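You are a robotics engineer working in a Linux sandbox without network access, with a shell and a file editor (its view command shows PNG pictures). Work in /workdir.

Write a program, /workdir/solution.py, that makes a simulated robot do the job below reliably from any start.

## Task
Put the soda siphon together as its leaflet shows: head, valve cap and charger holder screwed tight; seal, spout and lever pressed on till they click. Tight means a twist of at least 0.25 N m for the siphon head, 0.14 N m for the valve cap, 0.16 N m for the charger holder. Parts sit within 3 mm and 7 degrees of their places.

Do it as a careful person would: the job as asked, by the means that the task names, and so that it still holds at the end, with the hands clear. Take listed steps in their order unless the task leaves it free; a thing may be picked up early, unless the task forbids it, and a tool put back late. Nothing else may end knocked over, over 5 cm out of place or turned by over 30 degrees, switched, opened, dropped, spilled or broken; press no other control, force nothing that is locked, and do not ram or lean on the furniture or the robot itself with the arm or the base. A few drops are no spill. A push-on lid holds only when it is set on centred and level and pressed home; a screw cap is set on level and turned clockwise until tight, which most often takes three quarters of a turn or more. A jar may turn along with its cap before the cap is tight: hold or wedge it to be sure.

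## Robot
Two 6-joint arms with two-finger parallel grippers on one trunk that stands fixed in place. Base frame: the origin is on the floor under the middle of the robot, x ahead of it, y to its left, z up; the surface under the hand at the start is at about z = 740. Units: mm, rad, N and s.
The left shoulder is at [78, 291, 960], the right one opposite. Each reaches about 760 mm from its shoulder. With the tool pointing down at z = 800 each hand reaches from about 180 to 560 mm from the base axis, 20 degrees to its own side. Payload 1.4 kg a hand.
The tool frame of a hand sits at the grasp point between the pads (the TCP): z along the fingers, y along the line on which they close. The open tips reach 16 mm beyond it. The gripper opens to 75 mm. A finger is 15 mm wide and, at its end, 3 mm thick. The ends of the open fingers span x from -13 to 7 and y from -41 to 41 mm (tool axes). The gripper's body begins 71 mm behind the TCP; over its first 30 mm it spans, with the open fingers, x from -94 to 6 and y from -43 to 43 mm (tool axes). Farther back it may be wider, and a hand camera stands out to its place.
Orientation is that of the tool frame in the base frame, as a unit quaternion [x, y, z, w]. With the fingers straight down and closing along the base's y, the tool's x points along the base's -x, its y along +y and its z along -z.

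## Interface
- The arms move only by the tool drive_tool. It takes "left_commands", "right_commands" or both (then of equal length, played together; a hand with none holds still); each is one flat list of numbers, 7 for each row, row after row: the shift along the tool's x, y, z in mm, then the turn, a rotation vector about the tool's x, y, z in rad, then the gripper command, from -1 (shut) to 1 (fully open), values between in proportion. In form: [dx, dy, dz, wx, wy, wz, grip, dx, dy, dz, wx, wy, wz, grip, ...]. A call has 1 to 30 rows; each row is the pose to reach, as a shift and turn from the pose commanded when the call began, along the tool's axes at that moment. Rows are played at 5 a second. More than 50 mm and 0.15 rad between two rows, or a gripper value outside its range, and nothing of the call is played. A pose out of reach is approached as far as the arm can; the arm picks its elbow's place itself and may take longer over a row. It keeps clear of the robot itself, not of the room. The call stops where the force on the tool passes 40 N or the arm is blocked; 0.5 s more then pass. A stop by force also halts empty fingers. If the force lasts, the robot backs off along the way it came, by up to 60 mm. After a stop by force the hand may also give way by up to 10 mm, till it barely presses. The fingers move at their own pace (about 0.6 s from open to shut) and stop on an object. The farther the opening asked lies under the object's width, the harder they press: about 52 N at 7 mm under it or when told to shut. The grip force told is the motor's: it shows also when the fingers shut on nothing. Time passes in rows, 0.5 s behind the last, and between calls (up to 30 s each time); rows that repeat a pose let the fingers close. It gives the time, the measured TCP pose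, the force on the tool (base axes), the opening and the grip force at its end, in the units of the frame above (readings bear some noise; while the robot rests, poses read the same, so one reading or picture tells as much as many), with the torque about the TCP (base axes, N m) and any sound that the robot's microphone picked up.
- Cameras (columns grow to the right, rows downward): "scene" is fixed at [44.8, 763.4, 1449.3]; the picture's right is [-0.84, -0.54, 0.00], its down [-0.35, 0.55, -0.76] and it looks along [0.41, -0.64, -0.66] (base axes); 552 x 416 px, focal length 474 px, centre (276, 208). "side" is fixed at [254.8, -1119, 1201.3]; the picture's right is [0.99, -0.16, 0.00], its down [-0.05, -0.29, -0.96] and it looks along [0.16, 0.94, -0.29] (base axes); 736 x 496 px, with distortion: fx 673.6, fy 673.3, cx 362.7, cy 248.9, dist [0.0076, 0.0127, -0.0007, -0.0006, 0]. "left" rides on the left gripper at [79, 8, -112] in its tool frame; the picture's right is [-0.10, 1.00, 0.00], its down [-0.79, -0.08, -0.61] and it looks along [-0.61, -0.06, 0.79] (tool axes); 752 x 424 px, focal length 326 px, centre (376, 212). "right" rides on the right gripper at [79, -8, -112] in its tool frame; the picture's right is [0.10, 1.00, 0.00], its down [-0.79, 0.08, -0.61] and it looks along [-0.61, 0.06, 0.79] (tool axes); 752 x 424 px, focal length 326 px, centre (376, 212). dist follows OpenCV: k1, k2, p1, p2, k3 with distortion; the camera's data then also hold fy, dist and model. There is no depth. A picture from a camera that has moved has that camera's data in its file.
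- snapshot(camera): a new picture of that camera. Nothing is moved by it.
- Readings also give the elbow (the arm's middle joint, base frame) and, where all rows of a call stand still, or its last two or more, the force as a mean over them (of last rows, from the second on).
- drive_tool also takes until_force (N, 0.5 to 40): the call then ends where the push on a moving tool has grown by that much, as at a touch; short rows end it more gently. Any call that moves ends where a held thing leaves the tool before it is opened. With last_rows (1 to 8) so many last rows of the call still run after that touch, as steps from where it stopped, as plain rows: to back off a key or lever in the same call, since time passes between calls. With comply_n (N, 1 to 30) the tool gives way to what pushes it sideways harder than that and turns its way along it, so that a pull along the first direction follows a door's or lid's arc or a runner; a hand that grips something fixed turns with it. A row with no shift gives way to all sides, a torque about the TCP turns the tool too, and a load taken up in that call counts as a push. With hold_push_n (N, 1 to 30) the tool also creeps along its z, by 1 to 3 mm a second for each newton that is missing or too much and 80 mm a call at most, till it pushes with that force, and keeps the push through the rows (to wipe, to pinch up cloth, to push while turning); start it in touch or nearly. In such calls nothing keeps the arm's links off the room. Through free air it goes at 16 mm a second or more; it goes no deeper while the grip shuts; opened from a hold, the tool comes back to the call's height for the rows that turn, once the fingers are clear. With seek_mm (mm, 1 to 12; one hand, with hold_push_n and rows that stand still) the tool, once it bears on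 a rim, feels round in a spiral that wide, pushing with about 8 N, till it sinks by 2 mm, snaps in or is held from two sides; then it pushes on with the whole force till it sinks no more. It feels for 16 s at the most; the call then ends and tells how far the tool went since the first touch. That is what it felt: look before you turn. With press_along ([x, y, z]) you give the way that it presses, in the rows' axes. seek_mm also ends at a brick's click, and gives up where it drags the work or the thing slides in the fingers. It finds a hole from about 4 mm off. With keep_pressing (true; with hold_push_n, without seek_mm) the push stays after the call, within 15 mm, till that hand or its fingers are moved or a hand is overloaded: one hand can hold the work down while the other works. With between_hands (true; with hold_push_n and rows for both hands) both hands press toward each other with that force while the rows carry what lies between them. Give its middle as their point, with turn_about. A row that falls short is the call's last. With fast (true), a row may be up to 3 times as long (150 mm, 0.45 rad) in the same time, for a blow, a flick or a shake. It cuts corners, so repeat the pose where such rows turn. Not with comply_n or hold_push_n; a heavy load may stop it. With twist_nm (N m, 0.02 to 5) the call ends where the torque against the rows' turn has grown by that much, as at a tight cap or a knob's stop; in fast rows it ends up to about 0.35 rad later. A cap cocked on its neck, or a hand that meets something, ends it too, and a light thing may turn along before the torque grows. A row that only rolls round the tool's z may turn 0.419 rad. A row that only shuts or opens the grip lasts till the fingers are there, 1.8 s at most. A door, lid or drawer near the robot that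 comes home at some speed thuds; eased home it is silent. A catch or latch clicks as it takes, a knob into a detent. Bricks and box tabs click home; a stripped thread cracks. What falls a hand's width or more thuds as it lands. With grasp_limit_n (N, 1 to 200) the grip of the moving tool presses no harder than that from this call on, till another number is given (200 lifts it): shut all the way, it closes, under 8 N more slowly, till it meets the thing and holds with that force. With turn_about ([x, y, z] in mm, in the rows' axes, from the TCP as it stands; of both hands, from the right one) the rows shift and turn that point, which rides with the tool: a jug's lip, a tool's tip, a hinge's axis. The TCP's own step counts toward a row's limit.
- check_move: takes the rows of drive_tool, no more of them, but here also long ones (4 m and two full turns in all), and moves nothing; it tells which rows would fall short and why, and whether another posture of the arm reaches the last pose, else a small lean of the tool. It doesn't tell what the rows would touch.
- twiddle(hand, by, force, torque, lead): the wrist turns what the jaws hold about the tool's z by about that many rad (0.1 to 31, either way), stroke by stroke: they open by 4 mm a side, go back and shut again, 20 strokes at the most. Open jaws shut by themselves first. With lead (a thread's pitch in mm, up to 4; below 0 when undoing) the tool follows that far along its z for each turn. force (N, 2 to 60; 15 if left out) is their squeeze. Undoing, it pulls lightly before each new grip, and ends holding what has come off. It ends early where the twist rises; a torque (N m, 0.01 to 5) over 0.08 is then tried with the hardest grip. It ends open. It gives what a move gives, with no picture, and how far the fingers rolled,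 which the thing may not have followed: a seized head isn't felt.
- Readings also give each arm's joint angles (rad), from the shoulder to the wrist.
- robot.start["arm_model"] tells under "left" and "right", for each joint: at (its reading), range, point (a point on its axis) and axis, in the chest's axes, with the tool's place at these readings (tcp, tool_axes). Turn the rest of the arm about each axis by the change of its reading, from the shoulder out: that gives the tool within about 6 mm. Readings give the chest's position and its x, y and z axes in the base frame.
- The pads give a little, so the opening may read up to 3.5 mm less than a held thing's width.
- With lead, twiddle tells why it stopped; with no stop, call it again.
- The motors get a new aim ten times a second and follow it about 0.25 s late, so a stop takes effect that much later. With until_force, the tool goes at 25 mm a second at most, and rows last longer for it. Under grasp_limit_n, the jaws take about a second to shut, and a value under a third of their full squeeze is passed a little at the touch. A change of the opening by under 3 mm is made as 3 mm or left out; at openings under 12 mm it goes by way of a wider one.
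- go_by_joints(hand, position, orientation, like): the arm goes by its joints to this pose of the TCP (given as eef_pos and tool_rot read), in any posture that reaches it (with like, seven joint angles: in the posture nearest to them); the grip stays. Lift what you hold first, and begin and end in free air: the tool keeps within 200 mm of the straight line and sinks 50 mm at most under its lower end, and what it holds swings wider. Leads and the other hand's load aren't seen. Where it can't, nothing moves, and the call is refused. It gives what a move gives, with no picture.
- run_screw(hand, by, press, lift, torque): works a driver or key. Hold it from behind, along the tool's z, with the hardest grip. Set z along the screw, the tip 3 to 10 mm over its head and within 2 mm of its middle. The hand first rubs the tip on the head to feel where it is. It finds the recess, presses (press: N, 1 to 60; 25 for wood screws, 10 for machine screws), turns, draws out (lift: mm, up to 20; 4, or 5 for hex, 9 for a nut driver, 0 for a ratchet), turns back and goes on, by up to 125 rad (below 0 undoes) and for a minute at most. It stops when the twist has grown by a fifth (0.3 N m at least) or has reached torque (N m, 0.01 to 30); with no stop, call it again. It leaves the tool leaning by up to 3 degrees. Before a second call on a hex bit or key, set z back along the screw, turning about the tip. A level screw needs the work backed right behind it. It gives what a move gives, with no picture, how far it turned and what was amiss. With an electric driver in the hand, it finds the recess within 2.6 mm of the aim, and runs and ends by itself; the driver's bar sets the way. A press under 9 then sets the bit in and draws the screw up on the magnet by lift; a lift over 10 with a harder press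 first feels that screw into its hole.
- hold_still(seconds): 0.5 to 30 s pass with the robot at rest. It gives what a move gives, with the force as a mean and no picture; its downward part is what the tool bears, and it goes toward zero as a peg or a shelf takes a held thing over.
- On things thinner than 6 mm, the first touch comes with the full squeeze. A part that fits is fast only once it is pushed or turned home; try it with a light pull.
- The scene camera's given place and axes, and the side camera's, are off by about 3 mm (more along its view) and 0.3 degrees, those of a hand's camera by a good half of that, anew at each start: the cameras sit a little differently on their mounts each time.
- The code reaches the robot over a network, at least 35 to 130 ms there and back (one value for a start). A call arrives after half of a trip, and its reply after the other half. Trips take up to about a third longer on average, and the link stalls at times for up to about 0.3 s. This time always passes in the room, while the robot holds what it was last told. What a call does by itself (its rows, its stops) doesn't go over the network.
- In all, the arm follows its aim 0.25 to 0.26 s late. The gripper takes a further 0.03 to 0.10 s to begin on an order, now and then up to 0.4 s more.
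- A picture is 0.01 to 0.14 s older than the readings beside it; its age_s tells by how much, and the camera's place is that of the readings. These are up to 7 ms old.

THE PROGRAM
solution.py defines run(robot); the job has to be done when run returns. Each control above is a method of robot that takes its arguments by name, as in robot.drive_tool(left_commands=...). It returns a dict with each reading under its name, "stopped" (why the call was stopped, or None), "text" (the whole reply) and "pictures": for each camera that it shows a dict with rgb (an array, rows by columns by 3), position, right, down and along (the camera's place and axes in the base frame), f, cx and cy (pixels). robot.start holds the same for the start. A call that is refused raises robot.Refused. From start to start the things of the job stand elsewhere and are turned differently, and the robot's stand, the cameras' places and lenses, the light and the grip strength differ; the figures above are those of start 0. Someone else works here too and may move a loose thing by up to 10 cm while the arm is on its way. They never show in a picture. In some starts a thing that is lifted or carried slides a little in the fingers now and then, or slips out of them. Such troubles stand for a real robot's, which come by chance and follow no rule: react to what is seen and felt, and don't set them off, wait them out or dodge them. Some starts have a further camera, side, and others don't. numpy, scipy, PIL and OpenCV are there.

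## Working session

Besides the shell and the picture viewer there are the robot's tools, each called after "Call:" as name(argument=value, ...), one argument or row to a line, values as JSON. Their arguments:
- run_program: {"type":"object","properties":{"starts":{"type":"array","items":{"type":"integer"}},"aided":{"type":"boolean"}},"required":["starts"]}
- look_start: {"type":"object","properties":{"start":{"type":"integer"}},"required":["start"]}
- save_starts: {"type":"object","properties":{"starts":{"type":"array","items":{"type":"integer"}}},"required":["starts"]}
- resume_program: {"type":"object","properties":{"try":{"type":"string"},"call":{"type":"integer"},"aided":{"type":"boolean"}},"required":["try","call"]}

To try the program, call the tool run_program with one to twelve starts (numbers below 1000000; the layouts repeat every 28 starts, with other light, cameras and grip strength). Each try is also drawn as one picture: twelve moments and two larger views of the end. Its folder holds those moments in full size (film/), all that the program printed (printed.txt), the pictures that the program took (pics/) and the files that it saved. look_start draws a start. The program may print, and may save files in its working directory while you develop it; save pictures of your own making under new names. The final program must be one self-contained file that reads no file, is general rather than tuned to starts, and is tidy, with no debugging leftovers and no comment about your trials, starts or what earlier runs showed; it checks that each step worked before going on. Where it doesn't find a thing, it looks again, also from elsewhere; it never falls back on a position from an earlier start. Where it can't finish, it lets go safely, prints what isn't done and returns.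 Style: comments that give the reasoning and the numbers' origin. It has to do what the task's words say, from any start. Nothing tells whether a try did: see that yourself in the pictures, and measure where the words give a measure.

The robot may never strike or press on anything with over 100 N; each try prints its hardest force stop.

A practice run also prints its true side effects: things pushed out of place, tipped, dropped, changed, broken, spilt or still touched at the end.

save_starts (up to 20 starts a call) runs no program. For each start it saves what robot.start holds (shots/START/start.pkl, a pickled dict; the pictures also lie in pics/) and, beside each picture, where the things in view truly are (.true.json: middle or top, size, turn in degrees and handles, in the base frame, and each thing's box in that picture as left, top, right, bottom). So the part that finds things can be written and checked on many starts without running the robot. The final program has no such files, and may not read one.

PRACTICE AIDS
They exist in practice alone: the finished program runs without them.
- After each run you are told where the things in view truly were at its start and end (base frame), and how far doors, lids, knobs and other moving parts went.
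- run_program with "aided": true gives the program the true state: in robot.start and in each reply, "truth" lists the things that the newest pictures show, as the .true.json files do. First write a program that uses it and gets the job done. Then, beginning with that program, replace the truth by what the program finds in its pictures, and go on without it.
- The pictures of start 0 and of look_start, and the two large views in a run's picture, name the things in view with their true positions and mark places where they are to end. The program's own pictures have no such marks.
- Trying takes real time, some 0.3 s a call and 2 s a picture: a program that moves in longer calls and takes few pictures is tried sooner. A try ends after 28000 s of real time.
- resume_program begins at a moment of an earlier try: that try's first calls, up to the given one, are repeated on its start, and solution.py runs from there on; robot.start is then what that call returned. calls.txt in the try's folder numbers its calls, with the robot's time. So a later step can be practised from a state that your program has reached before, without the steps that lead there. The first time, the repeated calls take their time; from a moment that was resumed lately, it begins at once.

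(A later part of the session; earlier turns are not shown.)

```bash
cd /workdir; cat src/e_pictures.py src/f_sight.py
```

```text
# ---------------------------------------------------------------------------
# Pictures: colours, and fitting a shape's edges to them
# ---------------------------------------------------------------------------

# Ranges of hue (degrees), saturation and brightness, with the table taken as white of brightness 1.
# They hold some 90 % of each colour's pixels in ten lightings. Metal and white have no colour to go by.
COLOURS = {
    BLUE: ((208, 232), (0.38, 1), (0.2, 9)), RED: ((-10, 12), (0.45, 1), (0.35, 9)),
    ORANGE: ((14, 34), (0.48, 1), (0.38, 9)), BRASS: ((30, 70), (0.35, 1), (0.15, 1.25)),
    YELLOW: ((38, 62), (0.38, 1), (0.45, 9)), WOOD: ((26, 46), (0.28, 0.7), (0.4, 9)),
    GREEN: ((120, 178), (0.22, 1), (0.12, 9)), BLACK: ((-60, 300), (0, 0.35), (0, 0.58)),
    SLATE: ((180, 240), (0.07, 0.4), (0.3, 1.15)),
}


def sample(image, uv):
    uv = uv.astype(np.float32)
    return cv2.remap(image, uv[..., 0], uv[..., 1], cv2.INTER_LINEAR, borderMode=cv2.BORDER_REPLICATE)


class Picture:
    def __init__(self, data, T):
        self.rgb, self.T = data["rgb"], T
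        self.focus, self.centre = data["f"], np.array([data["cx"], data["cy"]]) - 0.5
        self.size = np.array(self.rgb.shape[1::-1])
        self.smooth = cv2.GaussianBlur(self.rgb.astype(np.float32), (0, 0), 0.6)
        # Edge strength (saturating) times the cosine and sine of twice the edge's direction: summed along
        # an outline it is high for the right edges and averages out in clutter. Hue counts more than brightness.
        grey = self.smooth.mean(axis=2, keepdims=True)
        mixed = grey + 2 * (self.smooth - grey)
        du, dv = cv2.Sobel(mixed, cv2.CV_32F, 1, 0) / 8, cv2.Sobel(mixed, cv2.CV_32F, 0, 1) / 8
        uu, vv, uv = (du * du).mean(axis=2), (dv * dv).mean(axis=2), (du * dv).mean(axis=2)
        weak = (0.025 * (cv2.blur(grey, (7, 7)) + 30)) ** 2
        self.directions = cv2.GaussianBlur(np.dstack([uu - vv, 2 * uv]) / (uu + vv + weak)[..., None], (0, 0), 0.8)
        self.steep = uu + vv > weak
        self.colours, self.lit, self.pale, self.bare = {}, None, None, None

    def balance(self, white):
        """Sorts the pixels by colour, given that of the table."""
        hsv = cv2.cvtColor(self.smooth / np.float32(white), cv2.COLOR_RGB2HSV)
        hsv[..., 0] = (hsv[..., 0] + 60) % 360 - 60
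        self.lit = hsv[..., 2] > 0.55
        # In a shadow wider than any part, brightness counts against that of the shaded table.
        hsv[..., 2] /= np.clip(cv2.morphologyEx(hsv[..., 2], cv2.MORPH_CLOSE, np.ones((91, 91))), 0.15, 1)
        for colour, ranges in COLOURS.items():
            self.colours[colour] = cv2.inRange(hsv, *np.array(ranges, float).T.copy()).astype(np.float32) / 255
        self.pale = (hsv[..., 1] < 0.22) & (hsv[..., 2] > 0.4)
        self.bare = self.pale & ~self.steep

    @property
    def eye(self):
        return self.T[:3, 3]

    def project(self, points):
        seen = (points - self.eye) @ self.T[:3, :3]
        return self.centre + self.focus * seen[..., :2] / np.maximum(seen[..., 2:], 1)

    def rays(self, uv):
        return unit(np.c_[(uv - self.centre) / self.focus, np.ones(len(uv))]) @ self.T[:3, :3].T

    def inside(self, uv, margin=3):
        return ((uv > margin) & (uv < self.size - 1 - margin)).all(axis=-1)

    def on_plane(self, uv, height):
        """Where pixels meet a level plane; far away if they look above it."""
        rays = self.rays(uv)
        return self.eye + rays * (height - self.eye[2]) / np.minimum(rays[:, 2:], -1e-3)

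    def motion(self, T, points):
        """How the pixels of a body's points move with a twist in its frame: points x 2 x 6."""
        to_eye = inv(self.T) @ T
        seen = apply(to_eye, points)
        along = (np.eye(3)[:2] - (seen[:, :2] / seen[:, 2:])[..., None] * UP) @ to_eye[:3, :3]
        along *= self.focus / seen[:, 2:, None]
        return np.concatenate([along, np.cross(points[:, None], along)], axis=2)

    def find_edges(self, uv, normals, reach):
        """For each point the way along its normal to the likeliest edge within reach, and a weight."""
        steps = np.arange(-reach - 1, reach + 1.01, 0.5)
        line = uv[:, None] + steps[:, None] * normals[:, None]
        profile = sum(sample(self.smooth, line + k * normals[:, None, ::-1] * (-1, 1)) for k in (-1, 0, 1)) / 3
        change = profile[:, 2:] - profile[:, :-2]
        strength = np.sqrt(change.mean(axis=2) ** 2 + 4 * change.var(axis=2)) / (profile.mean(axis=(1, 2))[:, None] + 30)
        before, at, after, steps = strength[:, :-2], strength[:, 1:-1], strength[:, 2:], steps[2:-2]
        score = np.sqrt(at) * np.exp(-(steps / reach) ** 2) * ((at > before) & (at >= after))
        best = np.arange(len(uv)), score.argmax(axis=1)
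        way = steps[best[1]] + 0.25 * (before - after)[best] / np.minimum((before - 2 * at + after)[best], -1e-6)
        weight = np.clip((at[best] - 0.012) / 0.04, 0, 1) * (score[best] > 0)
        return np.where(weight > 0, way, 0), weight


class Outline:
    """The edges of a body that a picture should show, with the body's colour to either side of each."""

    def __init__(self, picture, shape, T, others):
        pixel = max(np.linalg.norm(apply(T, shape.middle) - picture.eye), 60) / picture.focus
        points, tangents = shape.edges(T, picture.eye, 2.5 * pixel)
        world = apply(T, points)
        uv = picture.project(world)
        ahead = picture.project(world + 0.1 * tangents @ T[:3, :3].T) - uv
        normals = unit(ahead[:, ::-1] * (-1, 1) + 1e-12)
        keep = picture.inside(uv) & (np.linalg.norm(ahead, axis=1) > 0.02 / pixel)
        points, uv, normals, far = points[keep], uv[keep], normals[keep], np.linalg.norm(world[keep] - picture.eye, axis=1)
        rays = picture.rays(np.vstack([uv, uv - 1.5 * normals, uv + 1.5 * normals, uv - 4 * normals, uv + 4 * normals]))
        depth, colour = (a.reshape(3, -1) for a in shape.cast(T, picture.eye, rays[:3 * len(uv)]))
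        behind, _ = cast(others, picture.eye, rays)
        behind = behind.reshape(5, -1)
        own = depth[0] > far - 0.3
        # Where two solids meet flush there is no edge, and the gripper's creases aren't modelled.
        with np.errstate(invalid="ignore"):
            flush = (colour[1] == colour[2]) & ((np.abs(depth[1] + depth[2] - 2 * far) < 0.4 * pixel) | (colour[1] == ROBOT))
        own &= ~flush & (colour[1:].max(axis=0) > 0)
        keep = own & (behind.min(axis=0) > far - 1.5)
        self.shown = keep.sum() / max(own.sum(), 1) * len(uv) / max(len(world), 1)
        self.points, self.uv, self.normals = points[keep], uv[keep], normals[keep]
        self.sides = (colour[1:] * (depth[1:] < behind[1:3])).T[keep]
        self.outward = (self.sides[:, 0] > 0) * 1.0 - (self.sides[:, 1] > 0)
        self.weight = np.where(self.sides[:, 0] == self.sides[:, 1], 0.5, 1.0)

    def __len__(self):
        return len(self.points)


def agreement(picture, outline, uv, reach):
    """Edge and colour agreement (each up to 1) of an outline at these pixels, for all shifts within reach."""
    def summed(image, at, weights):
        at = np.round(at).astype(int)
        low, span = at.min(axis=0), 2 * reach + 1
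        patch = cv2.warpAffine(image, np.c_[np.eye(2), reach - low], tuple((np.ptp(at, axis=0) + span).tolist()),
                               flags=cv2.INTER_NEAREST)
        u, v = (at - low).T
        windows = np.lib.stride_tricks.sliding_window_view(patch, (span, span), axis=(0, 1))[v, u]
        return np.tensordot(weights.astype(np.float32), windows, weights.ndim)

    (nu, nv), share = outline.normals.T, outline.weight / outline.weight.sum()
    edges = summed(picture.directions, uv, np.c_[nu * nu - nv * nv, 2 * nu * nv] * share[:, None])
    colours = np.zeros_like(edges)
    beside = uv[:, None] + outline.normals[:, None] * np.array([-1.5, 1.5])[:, None]
    for colour in set(outline.sides.ravel()) & set(picture.colours):
        within = outline.sides == colour
        without = ~within & within[:, ::-1]
        weights = (within - without * within.sum() / max(without.sum(), 1)) / np.count_nonzero(outline.sides)
        colours += summed(picture.colours[colour], (beside + without[..., None] * (beside - uv[:, None]))[within | without],
                          weights[within | without])
    return edges, colours


class Fit:
    """The pose near T at which a shape best matches a picture, given the spread of its twist against the camera."""

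    def __init__(self, picture, shape, T, spread, others):
        self.picture, self.shape, self.start, self.others = picture, shape, T, others
        values, vectors = np.linalg.eigh(spread)
        self.root = vectors * np.sqrt(np.maximum(values, 1e-12))
        self.T, self.off, self.edges, self.colour = T, np.zeros(6), 0.0, 0.0
        self.tinted = all(solid.colour in COLOURS for solid in shape.solids)
        self.outline = Outline(picture, shape, T, others)
        if len(self.outline) >= 8:
            self.search()
            self.refine()

    def at(self, off):
        """The pose for an offset told in sigmas."""
        return moved(self.start, self.root @ off)

    def search(self):
        """Tries all likely shifts in the picture, for a few of the likely turns and sizes."""
        motion = self.picture.motion(self.start, self.outline.points) @ self.root
        slide = motion.mean(axis=0)
        _, sizes, ways = np.linalg.svd(slide)
        reach = int(min(3 * sizes[0] + 1, 70))
        _, bends, modes = np.linalg.svd((motion @ ways[2:].T).reshape(-1, 4) / math.sqrt(len(motion)), full_matrices=False)
        counts = np.minimum((bends[:2] * 1.2).astype(int), (6, 2))
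        to_off = slide.T @ np.linalg.inv(slide @ slide.T + 0.1 * np.eye(2))
        offs = np.dstack(np.mgrid[-reach:reach + 1, -reach:reach + 1][::-1]) @ to_off.T
        best = -np.inf
        for steps in np.ndindex(*(2 * counts + 1)):
            bend = (steps - counts) / (counts + 0.5) * 2.7 @ modes[:2] @ ways[2:]
            uv = self.picture.project(apply(self.at(bend), self.outline.points))
            score = sum(agreement(self.picture, self.outline, uv, reach)) - 0.012 * ((offs + bend) ** 2).sum(axis=2)
            if score.max() > best:
                best, self.off = score.max(), bend + offs[np.unravel_index(score.argmax(), score.shape)]

    def refine(self):
        """Robust least squares on the edges nearby. Leaves the measurement as information and pull."""
        picture, nuisance = self.picture, np.zeros(3)
        for step, reach in enumerate((3.5, 3, 2.5, 2, 1.5, 1.5)):
            self.T = self.at(self.off)
            if step in (0, 3):
                self.outline = outline = Outline(picture, self.shape, self.T, self.others)
                if len(outline) < 8:
                    return
            # Blur and light widen an outline by some 0.25 px and shift it by some 0.1 px, all its points alike.
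            extra = np.c_[0.25 * outline.outward, 0.1 * outline.normals]
            uv = picture.project(apply(self.T, outline.points)) + outline.normals * (extra @ nuisance)[:, None]
            way, found = picture.find_edges(uv, outline.normals, reach)
            # Neighbouring points err alike, so an outline counts as 40 points of 0.3 px at the most.
            weight = outline.weight * found / (1 + (2.5 * way / reach) ** 2) ** 2 * min(1, 40 / len(uv)) / 0.3 ** 2
            J = np.c_[(picture.motion(self.T, outline.points) * outline.normals[..., None]).sum(axis=1), extra]
            A = J.T @ (J * weight[:, None])
            b = J.T @ (weight * way) + A @ np.r_[self.root @ self.off, nuisance]
            out = A[:6, 6:] @ np.linalg.inv(A[6:, 6:] + np.eye(3))
            self.information, self.pull = A[:6, :6] - out @ A[6:, :6], b[:6] - out @ b[6:]
            self.off = np.linalg.solve(self.root.T @ self.information @ self.root + np.eye(6), self.root.T @ self.pull)
            nuisance = np.linalg.solve(A[6:, 6:] + np.eye(3), b[6:] - A[6:, :6] @ self.root @ self.off)
        self.T = self.at(self.off)
        self.edges = np.average(found * (np.abs(way) < 0.9), weights=outline.weight)
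        self.colour = float(agreement(picture, outline, uv, 0)[1][0, 0])

    def apart(self):
        """The share of bare table just outside the outline."""
        outline = self.outline
        around = (outline.uv + 4 * outline.normals * outline.outward[:, None])[outline.outward != 0]
        around = around[np.isinf(self.shape.cast(self.T, self.picture.eye, self.picture.rays(around))[0])]
        u, v = np.clip(around, 0, self.picture.size - 1).astype(int).T
        return self.picture.bare[v, u].sum() / max(len(u), 1)


# ---------------------------------------------------------------------------
# Finding things on the table and following them
# ---------------------------------------------------------------------------

# The colour that leads to each thing (None: any small patch of edges). Things are sought in this order,
# the unmistakable ones first, so that they are accounted for when the plain ones are sought.
CUES = {"head": GREEN, "collar": BLUE, "gasket": RED, "block": WOOD, "riser": YELLOW, "holder": GREEN,
        "bottle": BLACK, "seal": ORANGE, "cap": BLACK, "lever": BLACK, "piston": BRASS, "sleeve": None,
        "charger": SLATE, "spout": None, "spring": None}
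PLAIN = {"bottle", "sleeve", "charger", "spout", "spring"}


def level_frame(name, T):
    """The base's axes at a thing's middle."""
    return pose(apply(T, SHAPES[name].middle))


def resting_spread(name, T, mm, degrees):
    """The spread of a thing that may have slid and turned on the table."""
    flat = abs(T[2, 2]) > 0.99
    A = adjoint(inv(T) @ level_frame(name, T))
    return A @ np.diag(sigmas((mm, mm, 0.05 if flat else 0.25), (*[0.05 if flat else 0.5] * 2, degrees)) ** 2) @ A.T


class Sight(Belief):
    def __init__(self):
        super().__init__()
        self.opening = dict.fromkeys(SIDE, OPEN)
        self.whites = {hand: [] for hand in SIDE}

    def bodies(self, *but):
        return ([(SHAPES[name], self.pose(name)) for name in self.things() if name not in but]
                + [body for hand in SIDE if hand not in but for body in gripper(hand, self.pose(hand), self.opening[hand])])

    def state(self):
        return {hand: (self.read[hand], self.q[hand], self.opening[hand]) for hand in SIDE}

    def restore(self, state):
        for hand, (T, q, self.opening[hand]) in state.items():
            self.note(hand, T, q)

    def develop(self, hand, data):
        """A picture with the state of the arms it was taken in."""
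        picture = Picture(data, self.pose(hand + " eye"))
        picture.hand, picture.state = hand, self.state()
        uv = np.mgrid[4:picture.size[0]:12, 4:picture.size[1]:12].reshape(2, -1).T
        # The table is the bright, nearly grey surface within reach.
        rgb, far = picture.smooth[uv[:, 1], uv[:, 0]], np.linalg.norm(picture.on_plane(uv, TABLE)[:, :2], axis=1)
        grey = rgb[(far < 720) & (rgb.min(axis=1) > 0.7 * rgb.max(axis=1)) & (rgb.max(axis=1) > 100)]
        if len(grey) > 150 or not self.whites[hand]:
            self.whites[hand].append(np.median(grey if len(grey) else rgb, axis=0))
        picture.balance(np.median(self.whites[hand], axis=0))
        return picture

    def recall(self, picture):
        """Goes back to the moment of a picture; gives the name of its camera."""
        self.restore(picture.state)
        picture.T = self.pose(picture.hand + " eye")
        return picture.hand + " eye"

    def see_fingers(self, picture):
        """Learns how the camera sits on its hand."""
        for side in (-1, 1):
            eye, hand = self.recall(picture), picture.hand
            T = self.pose(hand) @ shift(y=side * self.opening[hand] / 2)
            H = self.relative(hand, eye, T)
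            fit = Fit(picture, FINGERTIPS[side], T, H @ self.P @ H.T, [])
            if fit.edges > 0.6:
                self.learn(H, fit.information / 4, fit.pull / 4)

    def unsettle(self, name, share=1.0):
        """Admits that a thing may have moved a little: slid or swung between the pads, or slid on the table."""
        root = self.root(name)
        if root in SIDE:
            self.loosen(name, share * sigmas((1, 0.1, 1), (0.3, 2, 0.3)), self.pose(root) @ shift(z=10))
        else:
            self.loosen(root, share * sigmas((1, 1, 0), (0, 0, 1)), level_frame(root, self.pose(root)))

    def match(self, picture, name, slack=0.0):
        """Fits a thing to a picture, with so many mm more doubt than is known of."""
        T, H = self.pose(name), self.relative(name, self.recall(picture))
        A = adjoint(pose(SHAPES[name].middle))
        spread = H @ self.P @ H.T + A @ np.diag(sigmas(slack, slack / 3) ** 2) @ A.T
        fit = Fit(picture, SHAPES[name], T, spread, self.bodies(name))
        fit.good = (fit.edges > 0.5 and fit.outline.shown > 0.25 and fit.off @ fit.off < 30
                    and (fit.colour > 0.2 or not fit.tinted or name in PLAIN))
        return fit, H

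    def see(self, picture, wanted, others=True):
        """Learns from the things in a picture. Tells of each in view whether it was where it should be.

        Plain things are easily mistaken, so they count only if they are wanted; those get a wider search too.
        """
        seen = {}
        for name in [name for name in CUES if name in self.parent and (name in wanted or (others and name not in PLAIN))]:
            fit, H = self.match(picture, name)
            if name in wanted and fit.edges < 0.75 and fit.outline.shown > 0.35:
                wide, _ = self.match(picture, name, 4.0)
                if wide.good and wide.edges > fit.edges + 0.1:
                    self.loosen(picture.hand, sigmas(3, 0.5))
                    self.unsettle(name, 3)
                    fit, H = self.match(picture, name)
            if fit.good and (name in wanted or fit.outline.shown > 0.5):
                self.learn(H, fit.information, fit.pull)
                seen[name] = True
            elif fit.outline.shown > 0.6 and len(fit.outline) >= 16:
                seen[name] = False
        return seen

    def leads(self, picture, name):
        """Places on the table that are worth a try for a thing, each with how far off it may be."""
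        shape, cue = SHAPES[name], CUES[name]
        mask = picture.colours[cue] > 0 if cue else picture.steep
        v, u = np.nonzero(mask[::2, ::2])
        x, y, _ = picture.on_plane(2 * np.c_[u, v], TABLE + 10).T
        u, v = (a[(x > 130) & (x < 900) & (np.abs(y) < 720)] for a in (u, v))
        free = np.isinf(cast(self.bodies(name), picture.eye, picture.rays(2 * np.c_[u, v]))[0])
        mask = np.zeros(mask[::2, ::2].shape, np.uint8)
        mask[v[free], u[free]] = 1
        _, _, boxes, middles = cv2.connectedComponentsWithStats(cv2.dilate(mask, np.ones((2, 2), np.uint8)))
        leads = []
        for (left, top, width, height, area), uv in zip(boxes[1:], 2 * middles[1:] - 1):
            around = picture.bare[max(2 * top - 8, 0):2 * (top + height) + 6, max(2 * left - 8, 0):2 * (left + width) + 6]
            rim = np.r_[around[0], around[-1], around[:, 0], around[:, -1]].mean()
            size = 44 if name == "bottle" else shape.radius
            at = picture.on_plane(uv[None], TABLE + (6 if name == "bottle" else min(shape.middle[2], 15)))[0]
            across = 2 * math.hypot(width, height) * np.linalg.norm(at - picture.eye) / picture.focus
            if area >= 7 and rim > 0.3 and 0.6 * size < across < 4.5 * size + 10:
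                leads.append((at[:2], 0.35 * size + 2))
        return leads

    def guesses(self, picture, name):
        """The poses of a thing that one picture suggests."""
        self.recall(picture)
        shape, others, fits = SHAPES[name], self.bodies(name), []
        for at, doubt in self.leads(picture, name):
            tried = []
            for tilt in RESTS[name]:
                fixed = name in ROUND and tilt % 180 == 0
                for degrees in [0] if fixed else range(0, 360, 10 if shape.radius > 60 else 20):
                    T = resting(name, tilt, *at, degrees)
                    outline = Outline(picture, shape, T, others if shape.radius > 90 else [])
                    if len(outline) >= 8 and outline.shown > 0.4:
                        reach = int(2 * doubt * picture.focus / np.linalg.norm(T[:3, 3] - picture.eye))
                        tried.append((sum(agreement(picture, outline, outline.uv, min(reach, 70))).max(), T))
            for score, T in sorted(tried, key=lambda entry: -entry[0])[:2]:
                if score > 0.25:
                    fits.append(Fit(picture, shape, T, resting_spread(name, T, doubt, 7), others))
        fits = [fit for fit in fits if fit.edges > 0.5 and fit.outline.shown > 0.4]
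        return [fit.T for fit in sorted(fits, key=lambda fit: -self.evidence(name, fit))[:2] if self.evidence(name, fit) > 0]

    def evidence(self, name, fit):
        """How much a fit speaks for (above zero) or against a thing being there."""
        if len(fit.outline) < 8:
            return 0.0
        apart = 1 if name == "bottle" else min(fit.apart() / 0.6, 1)
        colour = min(fit.colour / 0.4, 1) if fit.tinted else 1
        return (fit.edges * apart * max(colour, 0) - 0.45) * fit.outline.shown

    def find(self, names, pictures):
        """Seeks things in some pictures, and keeps for each the guess that all of them support best."""
        now = self.state()
        for name in [name for name in CUES if name in names]:
            stack = {other: self.parent[other] for other in self.things() if other != name and self.root(other) == name}
            before = self.parent.pop(name, None), self.local.get(name)
            for other in stack:
                self.forget(other)
            found, first = self.likeliest(name, pictures)
            if found is not None:
                self.add(name, None, found, resting_spread(name, found, 12, 4))
                for picture in sorted(pictures, key=lambda picture: picture is not first):
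                    self.see(picture, [name], False)
            if stack:
                if found is None:
                    self.parent[name], self.local[name] = before
                self.parent |= stack
                self.find_bearing(pictures)
        self.restore(now)

    def likeliest(self, name, pictures):
        """The best guess at a thing's pose and the picture that it came from, or two Nones."""
        best, found, first = 0.15, None, None
        for source in pictures:
            for T in self.guesses(source, name):
                if found is not None and np.abs(gap(T, found) / sigmas(3, 5)).max() < 1:
                    continue
                spread, total = resting_spread(name, T, 3, 3) + self.spread(self.recall(source), None, T), 0
                for picture in pictures:
                    doubt = spread + self.spread(self.recall(picture), None, T)
                    total += self.evidence(name, Fit(picture, SHAPES[name], T, doubt, self.bodies()))
                # A part is nearly always in its usual rest.
                total *= 1 if abs(T[2, 2] - math.cos(math.radians(RESTS[name][0]))) < 0.3 else 0.75
                if total > best:
                    best, found, first = total, T, source
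            if best > 1:
                break
        return found, first

    def find_bearing(self, pictures):
        """Finds which way the siphon is turned: the bottle is round, but its head is not."""
        if self.parent.get("head") != "bottle":
            return
        start, scores = self.local["bottle"], []
        self.loosen("bottle", sigmas(0, (0, 0, 6)))
        for spin in spins(15):
            self.local["bottle"] = start @ spin
            fits = [self.match(picture, "head")[0] for picture in pictures]
            scores.append(sum(fit.edges * fit.colour * len(fit.outline) for fit in fits))
        self.local["bottle"] = start @ spins(15)[np.argmax(scores)]
        for picture in pictures:
            self.see(picture, ["head"], False)

    def find_leaflet(self, pictures):
        """Places the leaflet where all pictures show a sheet full of print with a plain margin round it."""
        now, printed = self.state(), []
        for picture in pictures:
            self.recall(picture)
            uv = np.mgrid[0:picture.size[1]:4, 0:picture.size[0]:4][::-1]
            depth, _ = cast(self.bodies("leaflet"), picture.eye, picture.rays(uv.reshape(2, -1).T))
            hidden = cv2.dilate(np.isfinite(depth).reshape(uv.shape[1:]).astype(np.uint8), np.ones((5, 5)))
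            busy = cv2.blur(picture.steep.astype(np.float32), (15, 15))[::4, ::4]
            printed.append((np.minimum(busy / 0.4, 1) - 0.5) * (hidden == 0))
        up, across = np.mgrid[-0.15:1.16:0.1, -255:256:30].reshape(2, -1)
        sheet, sign = np.c_[134 * up, across, 265 * up], np.where((np.abs(across) < 210) & (up > 0) & (up < 1), 1, -1)
        best = 0
        for steps in (np.mgrid[450:876:25, -500:501:40, -60:61:10], np.mgrid[-24:25:6, -40:41:8, -8:9:2]):
            places = best + steps.reshape(3, -1).T
            points = np.array([apply(shift(x, y, TABLE) @ turn("z", a), sheet) for x, y, a in places])
            votes = sum(sample(image, picture.project(points) / 4) for picture, image in zip(pictures, printed)) @ sign
            best = places[votes.argmax()]
        # The blur makes the sheet look larger, and so some 15 mm nearer, than it is.
        self.add("leaflet", None, shift(*best[:2], TABLE) @ turn("z", best[2]) @ shift(x=15), np.zeros((6, 6)))
        self.restore(now)
```

```bash
cd /workdir; cat src/g_motion.py
```

```text
# ---------------------------------------------------------------------------
# Keeping clear of things, and moving
# ---------------------------------------------------------------------------

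class Trouble(Exception):
    """A step didn't go as it should. The caller makes things safe and tries again."""


BALL = unit(Shape(box(ROBOT, (-1, 1), (-1, 1), (-1, 1)), step=0.6).skin)
LEVERS = np.array([750, 700, 500, 300, 230, 150])  # the most that a point of the hand moves per rad of each joint
NEAR, FAR = 14.0, 50.0  # clearance beyond this doesn't matter to a hand at work, and to one on its way


@functools.cache
def hand_points(hand, opening, coarse):
    """Points over a hand and the margin that each needs: none at the fingertips, 6 mm from the palm back."""
    points = np.vstack([apply(T, shape.skin) for shape, T in gripper(hand, pose(), opening)])
    tips = points[:, 2] > -25
    points = np.vstack([thinned(points[tips], 6 if coarse else 2.5), thinned(points[~tips], 14 if coarse else 10)])
    return points, np.interp(points[:, 2], (-70, -15), (6, 0))


class Room:
    """All that one arm and its load have to keep clear of, as a cloud of points."""

    def __init__(self, sight, hand, *but):
        self.sight, self.hand, other = sight, hand, OTHER[hand]
        names = [name for name in sight.things() if name not in but]
        clouds = {name: apply(sight.pose(name), SHAPES[name].skin) for name in names}
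        load = [clouds.pop(name) for name in names if sight.root(name) == hand]
        self.load = thinned(apply(inv(sight.pose(hand)), np.vstack(load)), 5) if load else np.zeros((0, 3))
        if other not in but:
            clouds[other] = np.vstack([apply(sight.pose(other), hand_points(other, round(sight.opening[other]), False)[0])]
                                      + [middle + radius * BALL for middle, radius in zip(*limbs(other, sight.q[other]))])
        self.tree = cKDTree(np.vstack([TRUNK.skin, *clouds.values()]))

    def clearance(self, T, q, opening, travelling=False):
        """The least distance to anything. The table and the load count only for a travelling arm."""
        (points, margins), (middles, radii) = hand_points(self.hand, round(opening), travelling), limbs(self.hand, q)
        if travelling:
            points, margins = np.vstack([points, self.load]), np.r_[margins, np.zeros(len(self.load))]
        points = apply(T, points)
        above = min(points[:, 2].min(), (middles[:, 2] - radii).min()) - self.sight.floor
        far = FAR if travelling else NEAR
        return min((self.tree.query(points, distance_upper_bound=far + 6)[0] - margins).min(), far,
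                   (self.tree.query(middles)[0] - radii).min(), above / 2 if travelling else far * (above > 0.7))

    def clearance_at(self, q):
        T = self.sight.corrected(self.hand, chain(self.hand, q)[0], error_terms(self.hand, q))
        return self.clearance(T, q, self.sight.opening[self.hand], True)

    def route(self, start, end):
        """Joint angles to pass through on a short way that keeps 20 mm clear, less only near its ends."""
        ends = [(q, self.clearance_at(q) - 1.5) for q in (start, end)]

        def slack(q):
            return self.clearance_at(q) - min(20, *[spare + 0.05 * np.abs(q - at) @ LEVERS for at, spare in ends])

        def passable(a, b):
            way, length = 0, np.abs(b - a) @ LEVERS + 1e-6
            while way < length:
                spare = slack(a + (b - a) * way / length)
                if spare < 0:
                    return False
                way += spare + 8
            return True

        nodes, known, chance = [start, end], {}, np.random.default_rng(0)
        for q, up, back in itertools.product((start, end), (0, 60, 140), (0, 70)):
            nodes.append(joints(self.hand, shift(z=up) @ chain(self.hand, q)[0] @ shift(z=-back)))
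        for _ in range(8):
            nodes[2:] = [q for q in np.clip(nodes[2:], JOINT_LOW + 0.06, JOINT_HIGH - 0.06)
                         if q[2] > FOREARM_BEND + 0.15 and chain(self.hand, q)[0][0, 3] > 170 and slack(q) > 0]
            cost = np.linalg.norm((np.array(nodes)[:, None] - nodes) * LEVERS, axis=2) + 80
            while True:
                total, before = dijkstra(cost, indices=1, return_predecessors=True)
                if np.isinf(total[0]):
                    break
                path = [0]
                while path[-1] != 1:
                    path.append(before[path[-1]])
                for i, j in zip(path, path[1:]):
                    key = frozenset((nodes[i].tobytes(), nodes[j].tobytes()))
                    if key not in known:
                        known[key] = passable(nodes[i], nodes[j])
                    if not known[key]:
                        cost[i, j] = cost[j, i] = np.inf
                        break
                else:
                    return [nodes[i] for i in path]
            nodes += [start + (end - start) * chance.random() + chance.normal(0, 0.4, 6) for _ in range(20)]
        raise Trouble(f"there is no clear way for the {self.hand} arm")


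class Arms(Sight):
    """Moves the hands to where they are truly wanted, as far as the arms' errors are known."""

    def __init__(self, robot):
        super().__init__()
        self.robot, self.grip = robot, dict.fromkeys(SIDE, OPEN)
        self.force = {hand: np.zeros(3) for hand in SIDE}  # what each hand is made to push with
        self.floor = TABLE + 185  # till the table has been seen, the bottle may stand anywhere
        self.take(robot.start)

    def take(self, reply):
        self.last = reply
        for hand in SIDE:
            T = pose(reply[hand + "_eef_pos"], Rotation.from_quat(reply[hand + "_tool_rot"]).as_matrix())
            self.note(hand, T, np.delete(reply[hand + "_joint angles"], 2))
            self.opening[hand] = reply[hand + "_gripper_width"]
        return reply

    def snap(self, hand):
        return self.develop(hand, self.robot.snapshot(camera=hand)["pictures"][hand])

    def play(self, hand, readings, force=None, **options):
        """Sends the tool through poses as it reads them, and changes its push to a force on the way.

        The poses count from the present reading, so a sag or a push stays.
        """
        forces = np.linspace(self.force[hand], self.force[hand] if force is None else force, len(readings) + 1)
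        sent, *goals = [leading(hand, T, push) for T, push in zip([self.read[hand], *readings], forces)]
        grip = 2 * self.grip[hand] / OPEN - 1
        rows = [float(value) for T in inv(sent) @ goals for value in (*T[:3, 3], *rotvec(T), grip)]
        reply = self.take(self.robot.drive_tool(**{hand + "_commands": rows}, **options))
        # After a stop the robot commands the pose that it reads, which ends any push.
        self.force[hand] = forces[-1] * (not reply["stopped"])
        return reply

    def bear(self, hand, force):
        """Pushes with a force on what the hand touches or holds."""
        return self.play(hand, [self.read[hand]] * (2 + int(np.linalg.norm(force - self.force[hand]) / 3)), force)

    def follow(self, hand, way, pace):
        """Follows a way (from 0..1 to a reading) at so many mm a row, easing in and out; nothing may stop it."""
        marks = [way(share) for share in np.linspace(0, 1, 9)]
        steps = np.array([gap(a, b) for a, b in zip(marks, marks[1:])]).reshape(-1, 2, 3)
        count = int(8 * (np.linalg.norm(steps, axis=2) / (pace, 0.0028 * pace)).max() * np.pi / 2) + 1
        shares = np.r_[(1 - np.cos(np.linspace(0, np.pi, count + 1)[1:])) / 2, 1]
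        for part in np.array_split(shares, len(shares) // 24 + 1):
            stopped = self.play(hand, [way(share) for share in part])["stopped"]
            if stopped:
                raise Trouble(f"the {hand} arm was stopped: {stopped}")

    def slide(self, hand, goal, pace=20.0):
        """Moves the tool along a straight line."""
        start = self.pose(hand)
        if min(leeway(self.posture(hand, blend(start, goal, share))) for share in (0.5, 1)) < -0.03:
            raise Trouble(f"the {hand} arm can't reach where it should")
        self.follow(hand, lambda share: self.reading_for(hand, blend(start, goal, share)), pace)

    def withdraw(self, hand, far):
        """Draws the tool straight back, as much of the way as the arm can."""
        goals = self.pose(hand) @ np.array([shift(z=-back) for back in np.linspace(0, far, 8)])
        self.slide(hand, goals[np.cumprod(leeway(self.posture(hand, goals[1:])) > -0.015).sum()])

    def step(self, hand, way, pace=3.0, **options):
        """Shifts the tool from where it was last sent, without turning it."""
        count = min(int(np.linalg.norm(way) / pace) + 1, 28)
        shares = [*np.arange(1, count + 1) / count, 1]
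        return self.play(hand, [pose(share * np.array(way)) @ self.read[hand] for share in shares], **options)

    def spin(self, hand, middle, degrees, **options):
        """Turns the tool clockwise about an upright axis; tells how far it went."""
        start = self.pose(hand)
        self.play(hand, [self.reading_for(hand, pose(middle) @ turn("z", -a) @ pose(-middle) @ start)
                         for a in np.linspace(0, degrees, int(abs(degrees) / 6) + 2)[1:]], **options)
        return -math.degrees(gap(start, self.pose(hand))[5])

    def settle(self, hand, goal, point=(0, 0, 12), within=0.5):
        """Brings a point of the tool near its goal.

        Friction lets each move land some 0.4 mm off by chance, so only a share of each miss is made up for.
        """
        for _ in range(6):
            miss = apply(goal, point) - apply(self.pose(hand), point)
            if np.linalg.norm(miss * (1, 1, 0.6)) < within:
                break
            self.step(hand, miss * np.interp(np.linalg.norm(miss), (1, 3), (0.5, 0.9)))

    def travel(self, hand, goal):
        """Takes the tool to a goal by a way that is clear."""
        end = joints(hand, self.reading_for(hand, goal))
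        if leeway(end) < -0.02:
            raise Trouble(f"the {hand} arm can't reach where it should")
        path = Room(self, hand).route(joints(hand, self.read[hand]), end)
        for b in path[1:]:
            a = joints(hand, self.read[hand])
            self.follow(hand, lambda share: chain(hand, a + (b - a) * share)[0], 40.0)
        miss = np.linalg.norm(gap(self.pose(hand), goal)[:3])
        if miss > 25:
            raise Trouble(f"the {hand} arm fell short by {miss:.0f} mm")

    def fingers(self, hand, opening, **options):
        self.grip[hand] = min(opening, OPEN)
        self.play(hand, [self.read[hand]] * 3, **options)
```

```bash
cd /workdir; cat src/h_plans.py
```

```text
# ---------------------------------------------------------------------------
# Where each part goes, and how to hold it on the way
# ---------------------------------------------------------------------------

@dataclass
class Seat:
    parent: str
    T: np.ndarray  # the fitted part's pose on its parent
    entry: float  # how far above that it first meets anything
    rim: float = -99.0  # the height on the fitted part that fingers have to stay above
    loose: float = 0.0  # how far above its place it stands till it is screwed or pressed home


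SEATS = {
    "collar": Seat("bottle", shift(z=158), 27),
    "sleeve": Seat("bottle", shift(z=129.1), 55.9, 55.9),
    "riser": Seat("bottle", shift(z=17), 171, 171),
    "gasket": Seat("bottle", shift(z=191.9), 6.5, -2),
    "head": Seat("bottle", shift(z=171), 27, loose=9),
    "piston": Seat("head", shift(z=40), 22, 22),
    "spring": Seat("head", shift(z=47.5), 28.5, 14.5),
    "cap": Seat("head", shift(z=52), 12, loose=5),
    "spout": Seat("head", pose(SPOUT_PIN) @ shift(z=38.5) @ turn("z", 180), 11.5, -0.5, 3),
    "seal": Seat("head", pose(INLET) @ shift(z=39), 8.7, 7.7, 3),
    "charger": Seat("head", pose(INLET) @ shift(z=39.3), 9.7),
    "holder": Seat("head", pose(INLET) @ shift(z=39.3), 64, loose=6),
    "lever": Seat("head", pose(LEVER_PIN) @ shift(z=38.5) @ turn("z", -90), 11.5, -0.5, 3),
}


@dataclass
class Hold:
    """A place where a part can be gripped."""
    frame: np.ndarray  # on the part, midway between the pads; they close along its y
    width: float
    round: bool = True  # whether they may as well close along any other line square to its z
    cost: float = 0.0


HOLDS = {
    "bottle": [Hold(shift(z=175), 34.2)],
    "collar": [Hold(shift(z=6), 56), Hold(shift(z=9), 56, cost=0.5)],
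    "sleeve": [Hold(shift(z=57.4), 34.8), Hold(shift(z=46), 24.6, cost=1)],
    "riser": [Hold(shift(z=171.3), 31.6), Hold(shift(z=148), 7.8, cost=1)],
    "gasket": [Hold(shift(z=5), 34), Hold(shift(z=7), 34, cost=0.5)],
    "head": [Hold(shift(z=52), 22.4)],
    "piston": [Hold(shift(z=31), 4.8), Hold(shift(z=17), 4.8, cost=1)],
    "spring": [Hold(shift(z=9.5), 11.6)],
    "cap": [Hold(shift(z=9), 32)],
    "spout": [Hold(shift(z=10), 15.4)],
    "seal": [Hold(shift(z=10), 19)],
    "charger": [Hold(shift(z=46), 17.6)],
    "holder": [Hold(shift(z=48), 29.6)],
    "lever": [Hold(shift(z=38), 15.8), Hold(shift(z=20), 15.8), Hold(shift(62, 0, 42) @ turn("x", 90), 6.2, False, 1)],
}

PLAY = 7.0  # between each open finger and the part
BACK = 45.0  # the straight approach to a grasp
HOVER = 10.0  # above a part's entry, where the way through free air ends
SPINS = ROUND | {"head"}  # these may be set down turned any way about their own axis


@dataclass
class Grasp:
    hand: str
    T: np.ndarray  # the tool's pose on the part
    hold: Hold
    cost: float = 0.0

    @property
    def opening(self):
        return min(self.hold.width + 2 * PLAY, OPEN)


@dataclass
class Family:
    """Grasps between which a held part changes by no more than a spin that doesn't matter."""
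    hold: Hold
    cost: float
    poses: np.ndarray


@functools.cache
def families(name):
    """All grasps in which the fingers meet a part only where they should."""
    found, (heights, backs, thick) = [], np.array(FINGER_SECTIONS[::-1]).T
    for hold, lean, depth in itertools.product(HOLDS[name], range(-170, 181, 10), (9, 6, 3.5)):
        poses = (hold.frame @ spins(10 if hold.round else 180) @ turn("y", -lean) @ DOWN @ shift(-1, 0, depth - 16))
        tried = poses[:1] if name in ROUND else poses
        x, y, z = np.moveaxis((SHAPES[name].skin - tried[:, None, :3, 3]) @ tried[:, :3, :3], -1, 0)
        between = (x < 7) & (z < 17) & (x > np.interp(z, heights, backs) - 1)
        out = np.abs(y) - hold.width / 2
        bad = (between & (out > 0.5) & (out < PLAY + np.interp(z, heights, thick) + 3)) | ((z < -60) & (x < 15) & (x > -105))
        poses = poses[np.broadcast_to(~bad.any(axis=1), len(poses))]
        found += [Family(hold, hold.cost + (9 - depth) / 5, group)
                  for group in ([poses] if name in SPINS else poses[:, None]) if len(group)]
    return found


@functools.cache
def spins(step):
    return np.array([turn("z", degrees) for degrees in range(0, 360, step)])


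def strain(q, margin=0.05):
    """The cost of postures so near a limit of the arm."""
    spare = leeway(q)
    return np.where(spare < margin, np.inf, 25 * np.maximum(0.35 - spare, 0) ** 2)


def crowding(clearance, margin=2.5):
    return np.inf if clearance < margin else (NEAR - clearance) ** 2 / 60


def cheapest(costs, further, tries):
    """The least sum of a cost and a further one that is slow to reckon, and its index; None if all are infinite.

    It gives up after so many tries once something will do, else after five times as many.
    """
    best, chosen = np.inf, None
    for count, index in enumerate(np.argsort(costs)):
        if costs[index] >= best or count >= tries * (5 if chosen is None else 1):
            break
        cost = costs[index] + further(index)
        if cost < best:
            best, chosen = cost, index
    return best, chosen


def release_height(name, T, width):
    """How far above its seat a part has to be let go, so that the fingers stay off the rim."""
    points = apply(T, hand_points("left", round(width), False)[0])
    lowest = points[np.linalg.norm(points[:, :2], axis=1) < 22, 2].min(initial=999)
    return max(SEATS[name].rim + 1 - lowest, SEATS[name].loose)


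class Station:
    """A pose in which a part is taken or left, with what that costs in each of some families of grasps.

    A subclass tells which poses the tool passes through there, and what else speaks against a grasp.
    A plan keeps full margins; once the part is in hand, a small share of them has to do.
    """

    def __init__(self, planner, rooms, name, T, kinds, share=1.0):
        self.planner, self.rooms, self.name, self.T, self.kinds, self.known = planner, rooms, name, T, kinds, {}
        self.share = share
        self.starts = np.cumsum([0] + [len(family.poses) for family in kinds])
        self.poses = np.concatenate([family.poses for family in kinds])
        bias = self.bias() + np.repeat(planner.whim(len(kinds)), np.diff(self.starts))
        fine, self.costs = np.isfinite(bias), {hand: bias.copy() for hand in rooms}
        way = self.way(fine)
        for hand, costs in self.costs.items():
            costs[fine] += strain(planner.posture(hand, way), 0.07 * share - 0.02).max(axis=0, initial=0)
        self.rough = np.array([np.minimum.reduceat(costs, self.starts[:-1]) for costs in self.costs.values()])

    def best(self, hand, kind):
        """The cost and the tool's pose on the part for the best of a family, the things around allowed for."""
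        def further(index):
            clearance = NEAR
            for T in self.way([self.starts[kind] + index])[:, 0]:
                opening = min(self.kinds[kind].hold.width + 2 * self.play, OPEN)
                clearance = min(clearance, self.rooms[hand].clearance(T, self.planner.posture(hand, T), opening))
                if clearance < 2.5 * self.share:
                    break
            return crowding(clearance, 2.5 * self.share)

        if (hand, kind) not in self.known:
            cost, index = cheapest(self.costs[hand][self.starts[kind]:self.starts[kind + 1]], further, 4)
            self.known[hand, kind] = cost, None if index is None else self.kinds[kind].poses[index]
        return self.known[hand, kind]


class OnTable(Station):
    play = PLAY

    def bias(self):
        """Best are fingers that point down and close on a level line."""
        tools = self.T @ self.poses
        slant, down = np.abs(tools[:, 2, 1]), -tools[:, 2, 2]
        tips = tools[:, 2] @ (6, 0, 16, 1)
        fine = (down > 0.25 * self.share) & (slant < 0.7 - 0.1 * self.share) & (tips > TABLE + 0.7 * self.share)
        return np.where(fine, 3 * slant + 2 * (1 - down), np.inf)

    def way(self, which):
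        tools = self.T @ self.poses[which]
        return np.array([tools, tools @ shift(z=-BACK / 2), tools @ shift(z=-BACK), shift(z=25) @ tools])


class OnSeat(Station):
    play = 3.0

    def bias(self):
        self.low = np.repeat([release_height(self.name, family.poses[0], family.hold.width) for family in self.kinds],
                             np.diff(self.starts))
        return np.where(self.low <= SEATS[self.name].entry - 1 - 2 * self.share, self.low / 15, np.inf)

    def way(self, which):
        tools, entry = self.T @ self.poses[which], SEATS[self.name].entry
        low = tools.copy()
        low[:, 2, 3] += self.low[which] + 3
        return np.array([low, low @ shift(z=-15), low @ shift(z=-35), shift(z=entry / 2 + HOVER) @ tools,
                         shift(z=entry + HOVER) @ tools])


def rough_transfer(start, end):
    """Hands by families: the cost of taking a part from one station to another, the things around left aside."""
    return start.rough + end.rough + [family.cost for family in start.kinds]


def transfer(start, end):
    """The best grasp that takes a part from one station to another, or None."""
    hands, count = list(start.rooms), len(start.kinds)

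    def further(index):
        row, kind = divmod(index, count)
        there = end.best(hands[row], kind)[0] - end.rough[row, kind]
        return there if np.isinf(there) else there + start.best(hands[row], kind)[0] - start.rough[row, kind]

    cost, index = cheapest(rough_transfer(start, end).ravel(), further, 30)
    if index is not None:
        hand, kind = hands[index // count], index % count
        return Grasp(hand, start.best(hand, kind)[1], start.kinds[kind].hold, cost)


class Planner(Arms):
    def __init__(self, robot):
        super().__init__(robot)
        self.setbacks, self.chance = 0, np.random.default_rng(0)

    def whim(self, count):
        """Costs by chance, which grow with each setback in a step, so that what failed isn't just repeated."""
        return 0.5 * max(self.setbacks - 1, 0) * self.chance.random(count)

    def seat(self, name):
        return self.pose(SEATS[name].parent) @ SEATS[name].T

    def height(self, name):
        """How far a part is above its seat."""
        return (inv(self.seat(name)) @ self.pose(name))[2, 3]

    def rooms(self, *but):
        """What each arm has to keep clear of while the other is parked."""
        return {hand: Room(self, hand, OTHER[hand], *but) for hand in SIDE}

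    def free_spots(self, name, radius):
        """Places on bare table with room for a thing, well apart, the best first."""
        things = cKDTree(np.vstack([apply(self.pose(other), SHAPES[other].skin)[:, :2]
                                    for other in self.things() if self.root(other) != name]))
        spots = np.mgrid[250:520:10, -400:401:10].reshape(2, -1).T
        free = things.query(spots)[0] - radius
        costs = np.maximum(65 - free, 0) ** 2 / 900
        costs += np.linalg.norm((spots - (320 if name == "bottle" else 390, 0)) * (1, 0.8), axis=1) / 40
        if name == "bottle":
            # Up at the head, the fingers can point down only within 385 mm of a shoulder.
            costs += np.maximum(np.linalg.norm(np.abs(spots) - shoulder("left")[:2], axis=1) - 370, 0) / 15
        costs[free < 15] = np.inf
        while np.isfinite(costs).any():
            spot = spots[costs.argmin()]
            bare = self.is_table(spot, radius + 25)
            costs[np.linalg.norm(spots - spot, axis=1) < (90 if bare else 15)] = np.inf
            if bare:
                yield spot

    def is_table(self, spot, radius):
        """Whether the survey showed bare table all round a spot."""
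        points = apply(shift(*spot, TABLE), spins(20)[:, :3, 0] * radius)
        votes, now = np.zeros(len(points)), self.state()
        for picture in self.album:
            self.recall(picture)
            uv = picture.project(points)
            shown = picture.inside(uv) & np.isinf(cast(picture.bodies, picture.eye, picture.rays(uv))[0])
            votes += shown * (sample(picture.pale.astype(np.float32), uv[None])[0] - 0.5)
        self.restore(now)
        return (votes >= 0).all()

    def plan(self, name):
        """The grasp in which to lift a part, and the station to set it down at first if no good grasp also fits it."""
        rooms, kinds = self.rooms(), families(name)
        here, seat = OnTable(self, rooms, name, self.pose(name), kinds), OnSeat(self, rooms, name, self.seat(name), kinds)
        direct = transfer(here, seat)
        if direct and direct.cost < 6:
            return direct, None
        rooms, radius = self.rooms(name), SHAPES[name].radius
        stops = [OnTable(self, rooms, name, resting(name, tilt, *spot, degrees), kinds)
                 for spot in itertools.islice(self.free_spots(name, radius), 5) for tilt in SETTLED[name]
                 for degrees in ([0] if name in SPINS and tilt % 180 == 0 else range(0, 360, 30))]

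        def further(index):
            legs = transfer(here, stops[index]), transfer(stops[index], seat)
            return sum(leg.cost if leg else np.inf for leg in legs) - rough[index]

        rough = np.array([rough_transfer(here, stop).min() + rough_transfer(stop, seat).min() for stop in stops])
        cost, index = cheapest(rough, further, 6)
        # Setting a part down on the way has to be worth it.
        if index is None or (direct and direct.cost < cost / 2 + 3):
            return direct, None
        return transfer(here, stops[index]), stops[index]

    def viewpoint(self, hand, spot, radius, across=None):
        """A pose from which a hand's camera sees a spot well, at a wide angle to another line of sight if given."""
        others = self.bodies(hand)
        targets = spot + np.mgrid[-1:2, -1:2, -1:2].reshape(3, -1).T * (radius / 2, radius / 2, 5)
        # The spot is put in the upper half of the picture, which the fingers leave free.
        fars, holds = zip(*[(far, shift(z=-far) @ turn("z", roll) @ turn("x", -up) @ turn("y", aside)
                             @ inv(camera_mount(hand))) for far in (150, 190, 240, 310) for roll in range(0, 360, 30)
                            for aside, up in ((0, 18), (-28, 14), (28, 14))])
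        poses, costs = [], []
        for around, down in itertools.product(range(0, 360, 15), (20, 35, 50, 65)):
            sight = turn("z", around) @ turn("y", 90 + down)
            rays = targets - (spot - 200 * sight[:3, 2])
            depth, _ = cast(others, spot - 200 * sight[:3, 2], unit(rays))
            cost = 5 * np.mean(depth < np.linalg.norm(rays, axis=1) - 2 * radius) + abs(down - 35) / 60
            if across is not None:
                cost += 3 * (unit(across[:2]) @ unit(sight[:2, 2])) ** 2
            poses.extend(pose(spot) @ sight @ holds)
            costs.extend(cost + np.array(fars) / 80)
        room, postures = Room(self, hand), self.posture(hand, np.array(poses))

        def further(index):
            clearance = room.clearance(poses[index], postures[index], OPEN, True)
            return np.inf if clearance < 18 else max(35 - clearance, 0) / 20

        index = cheapest(costs + strain(postures), further, 200)[1]
        return None if index is None else poses[index]
```

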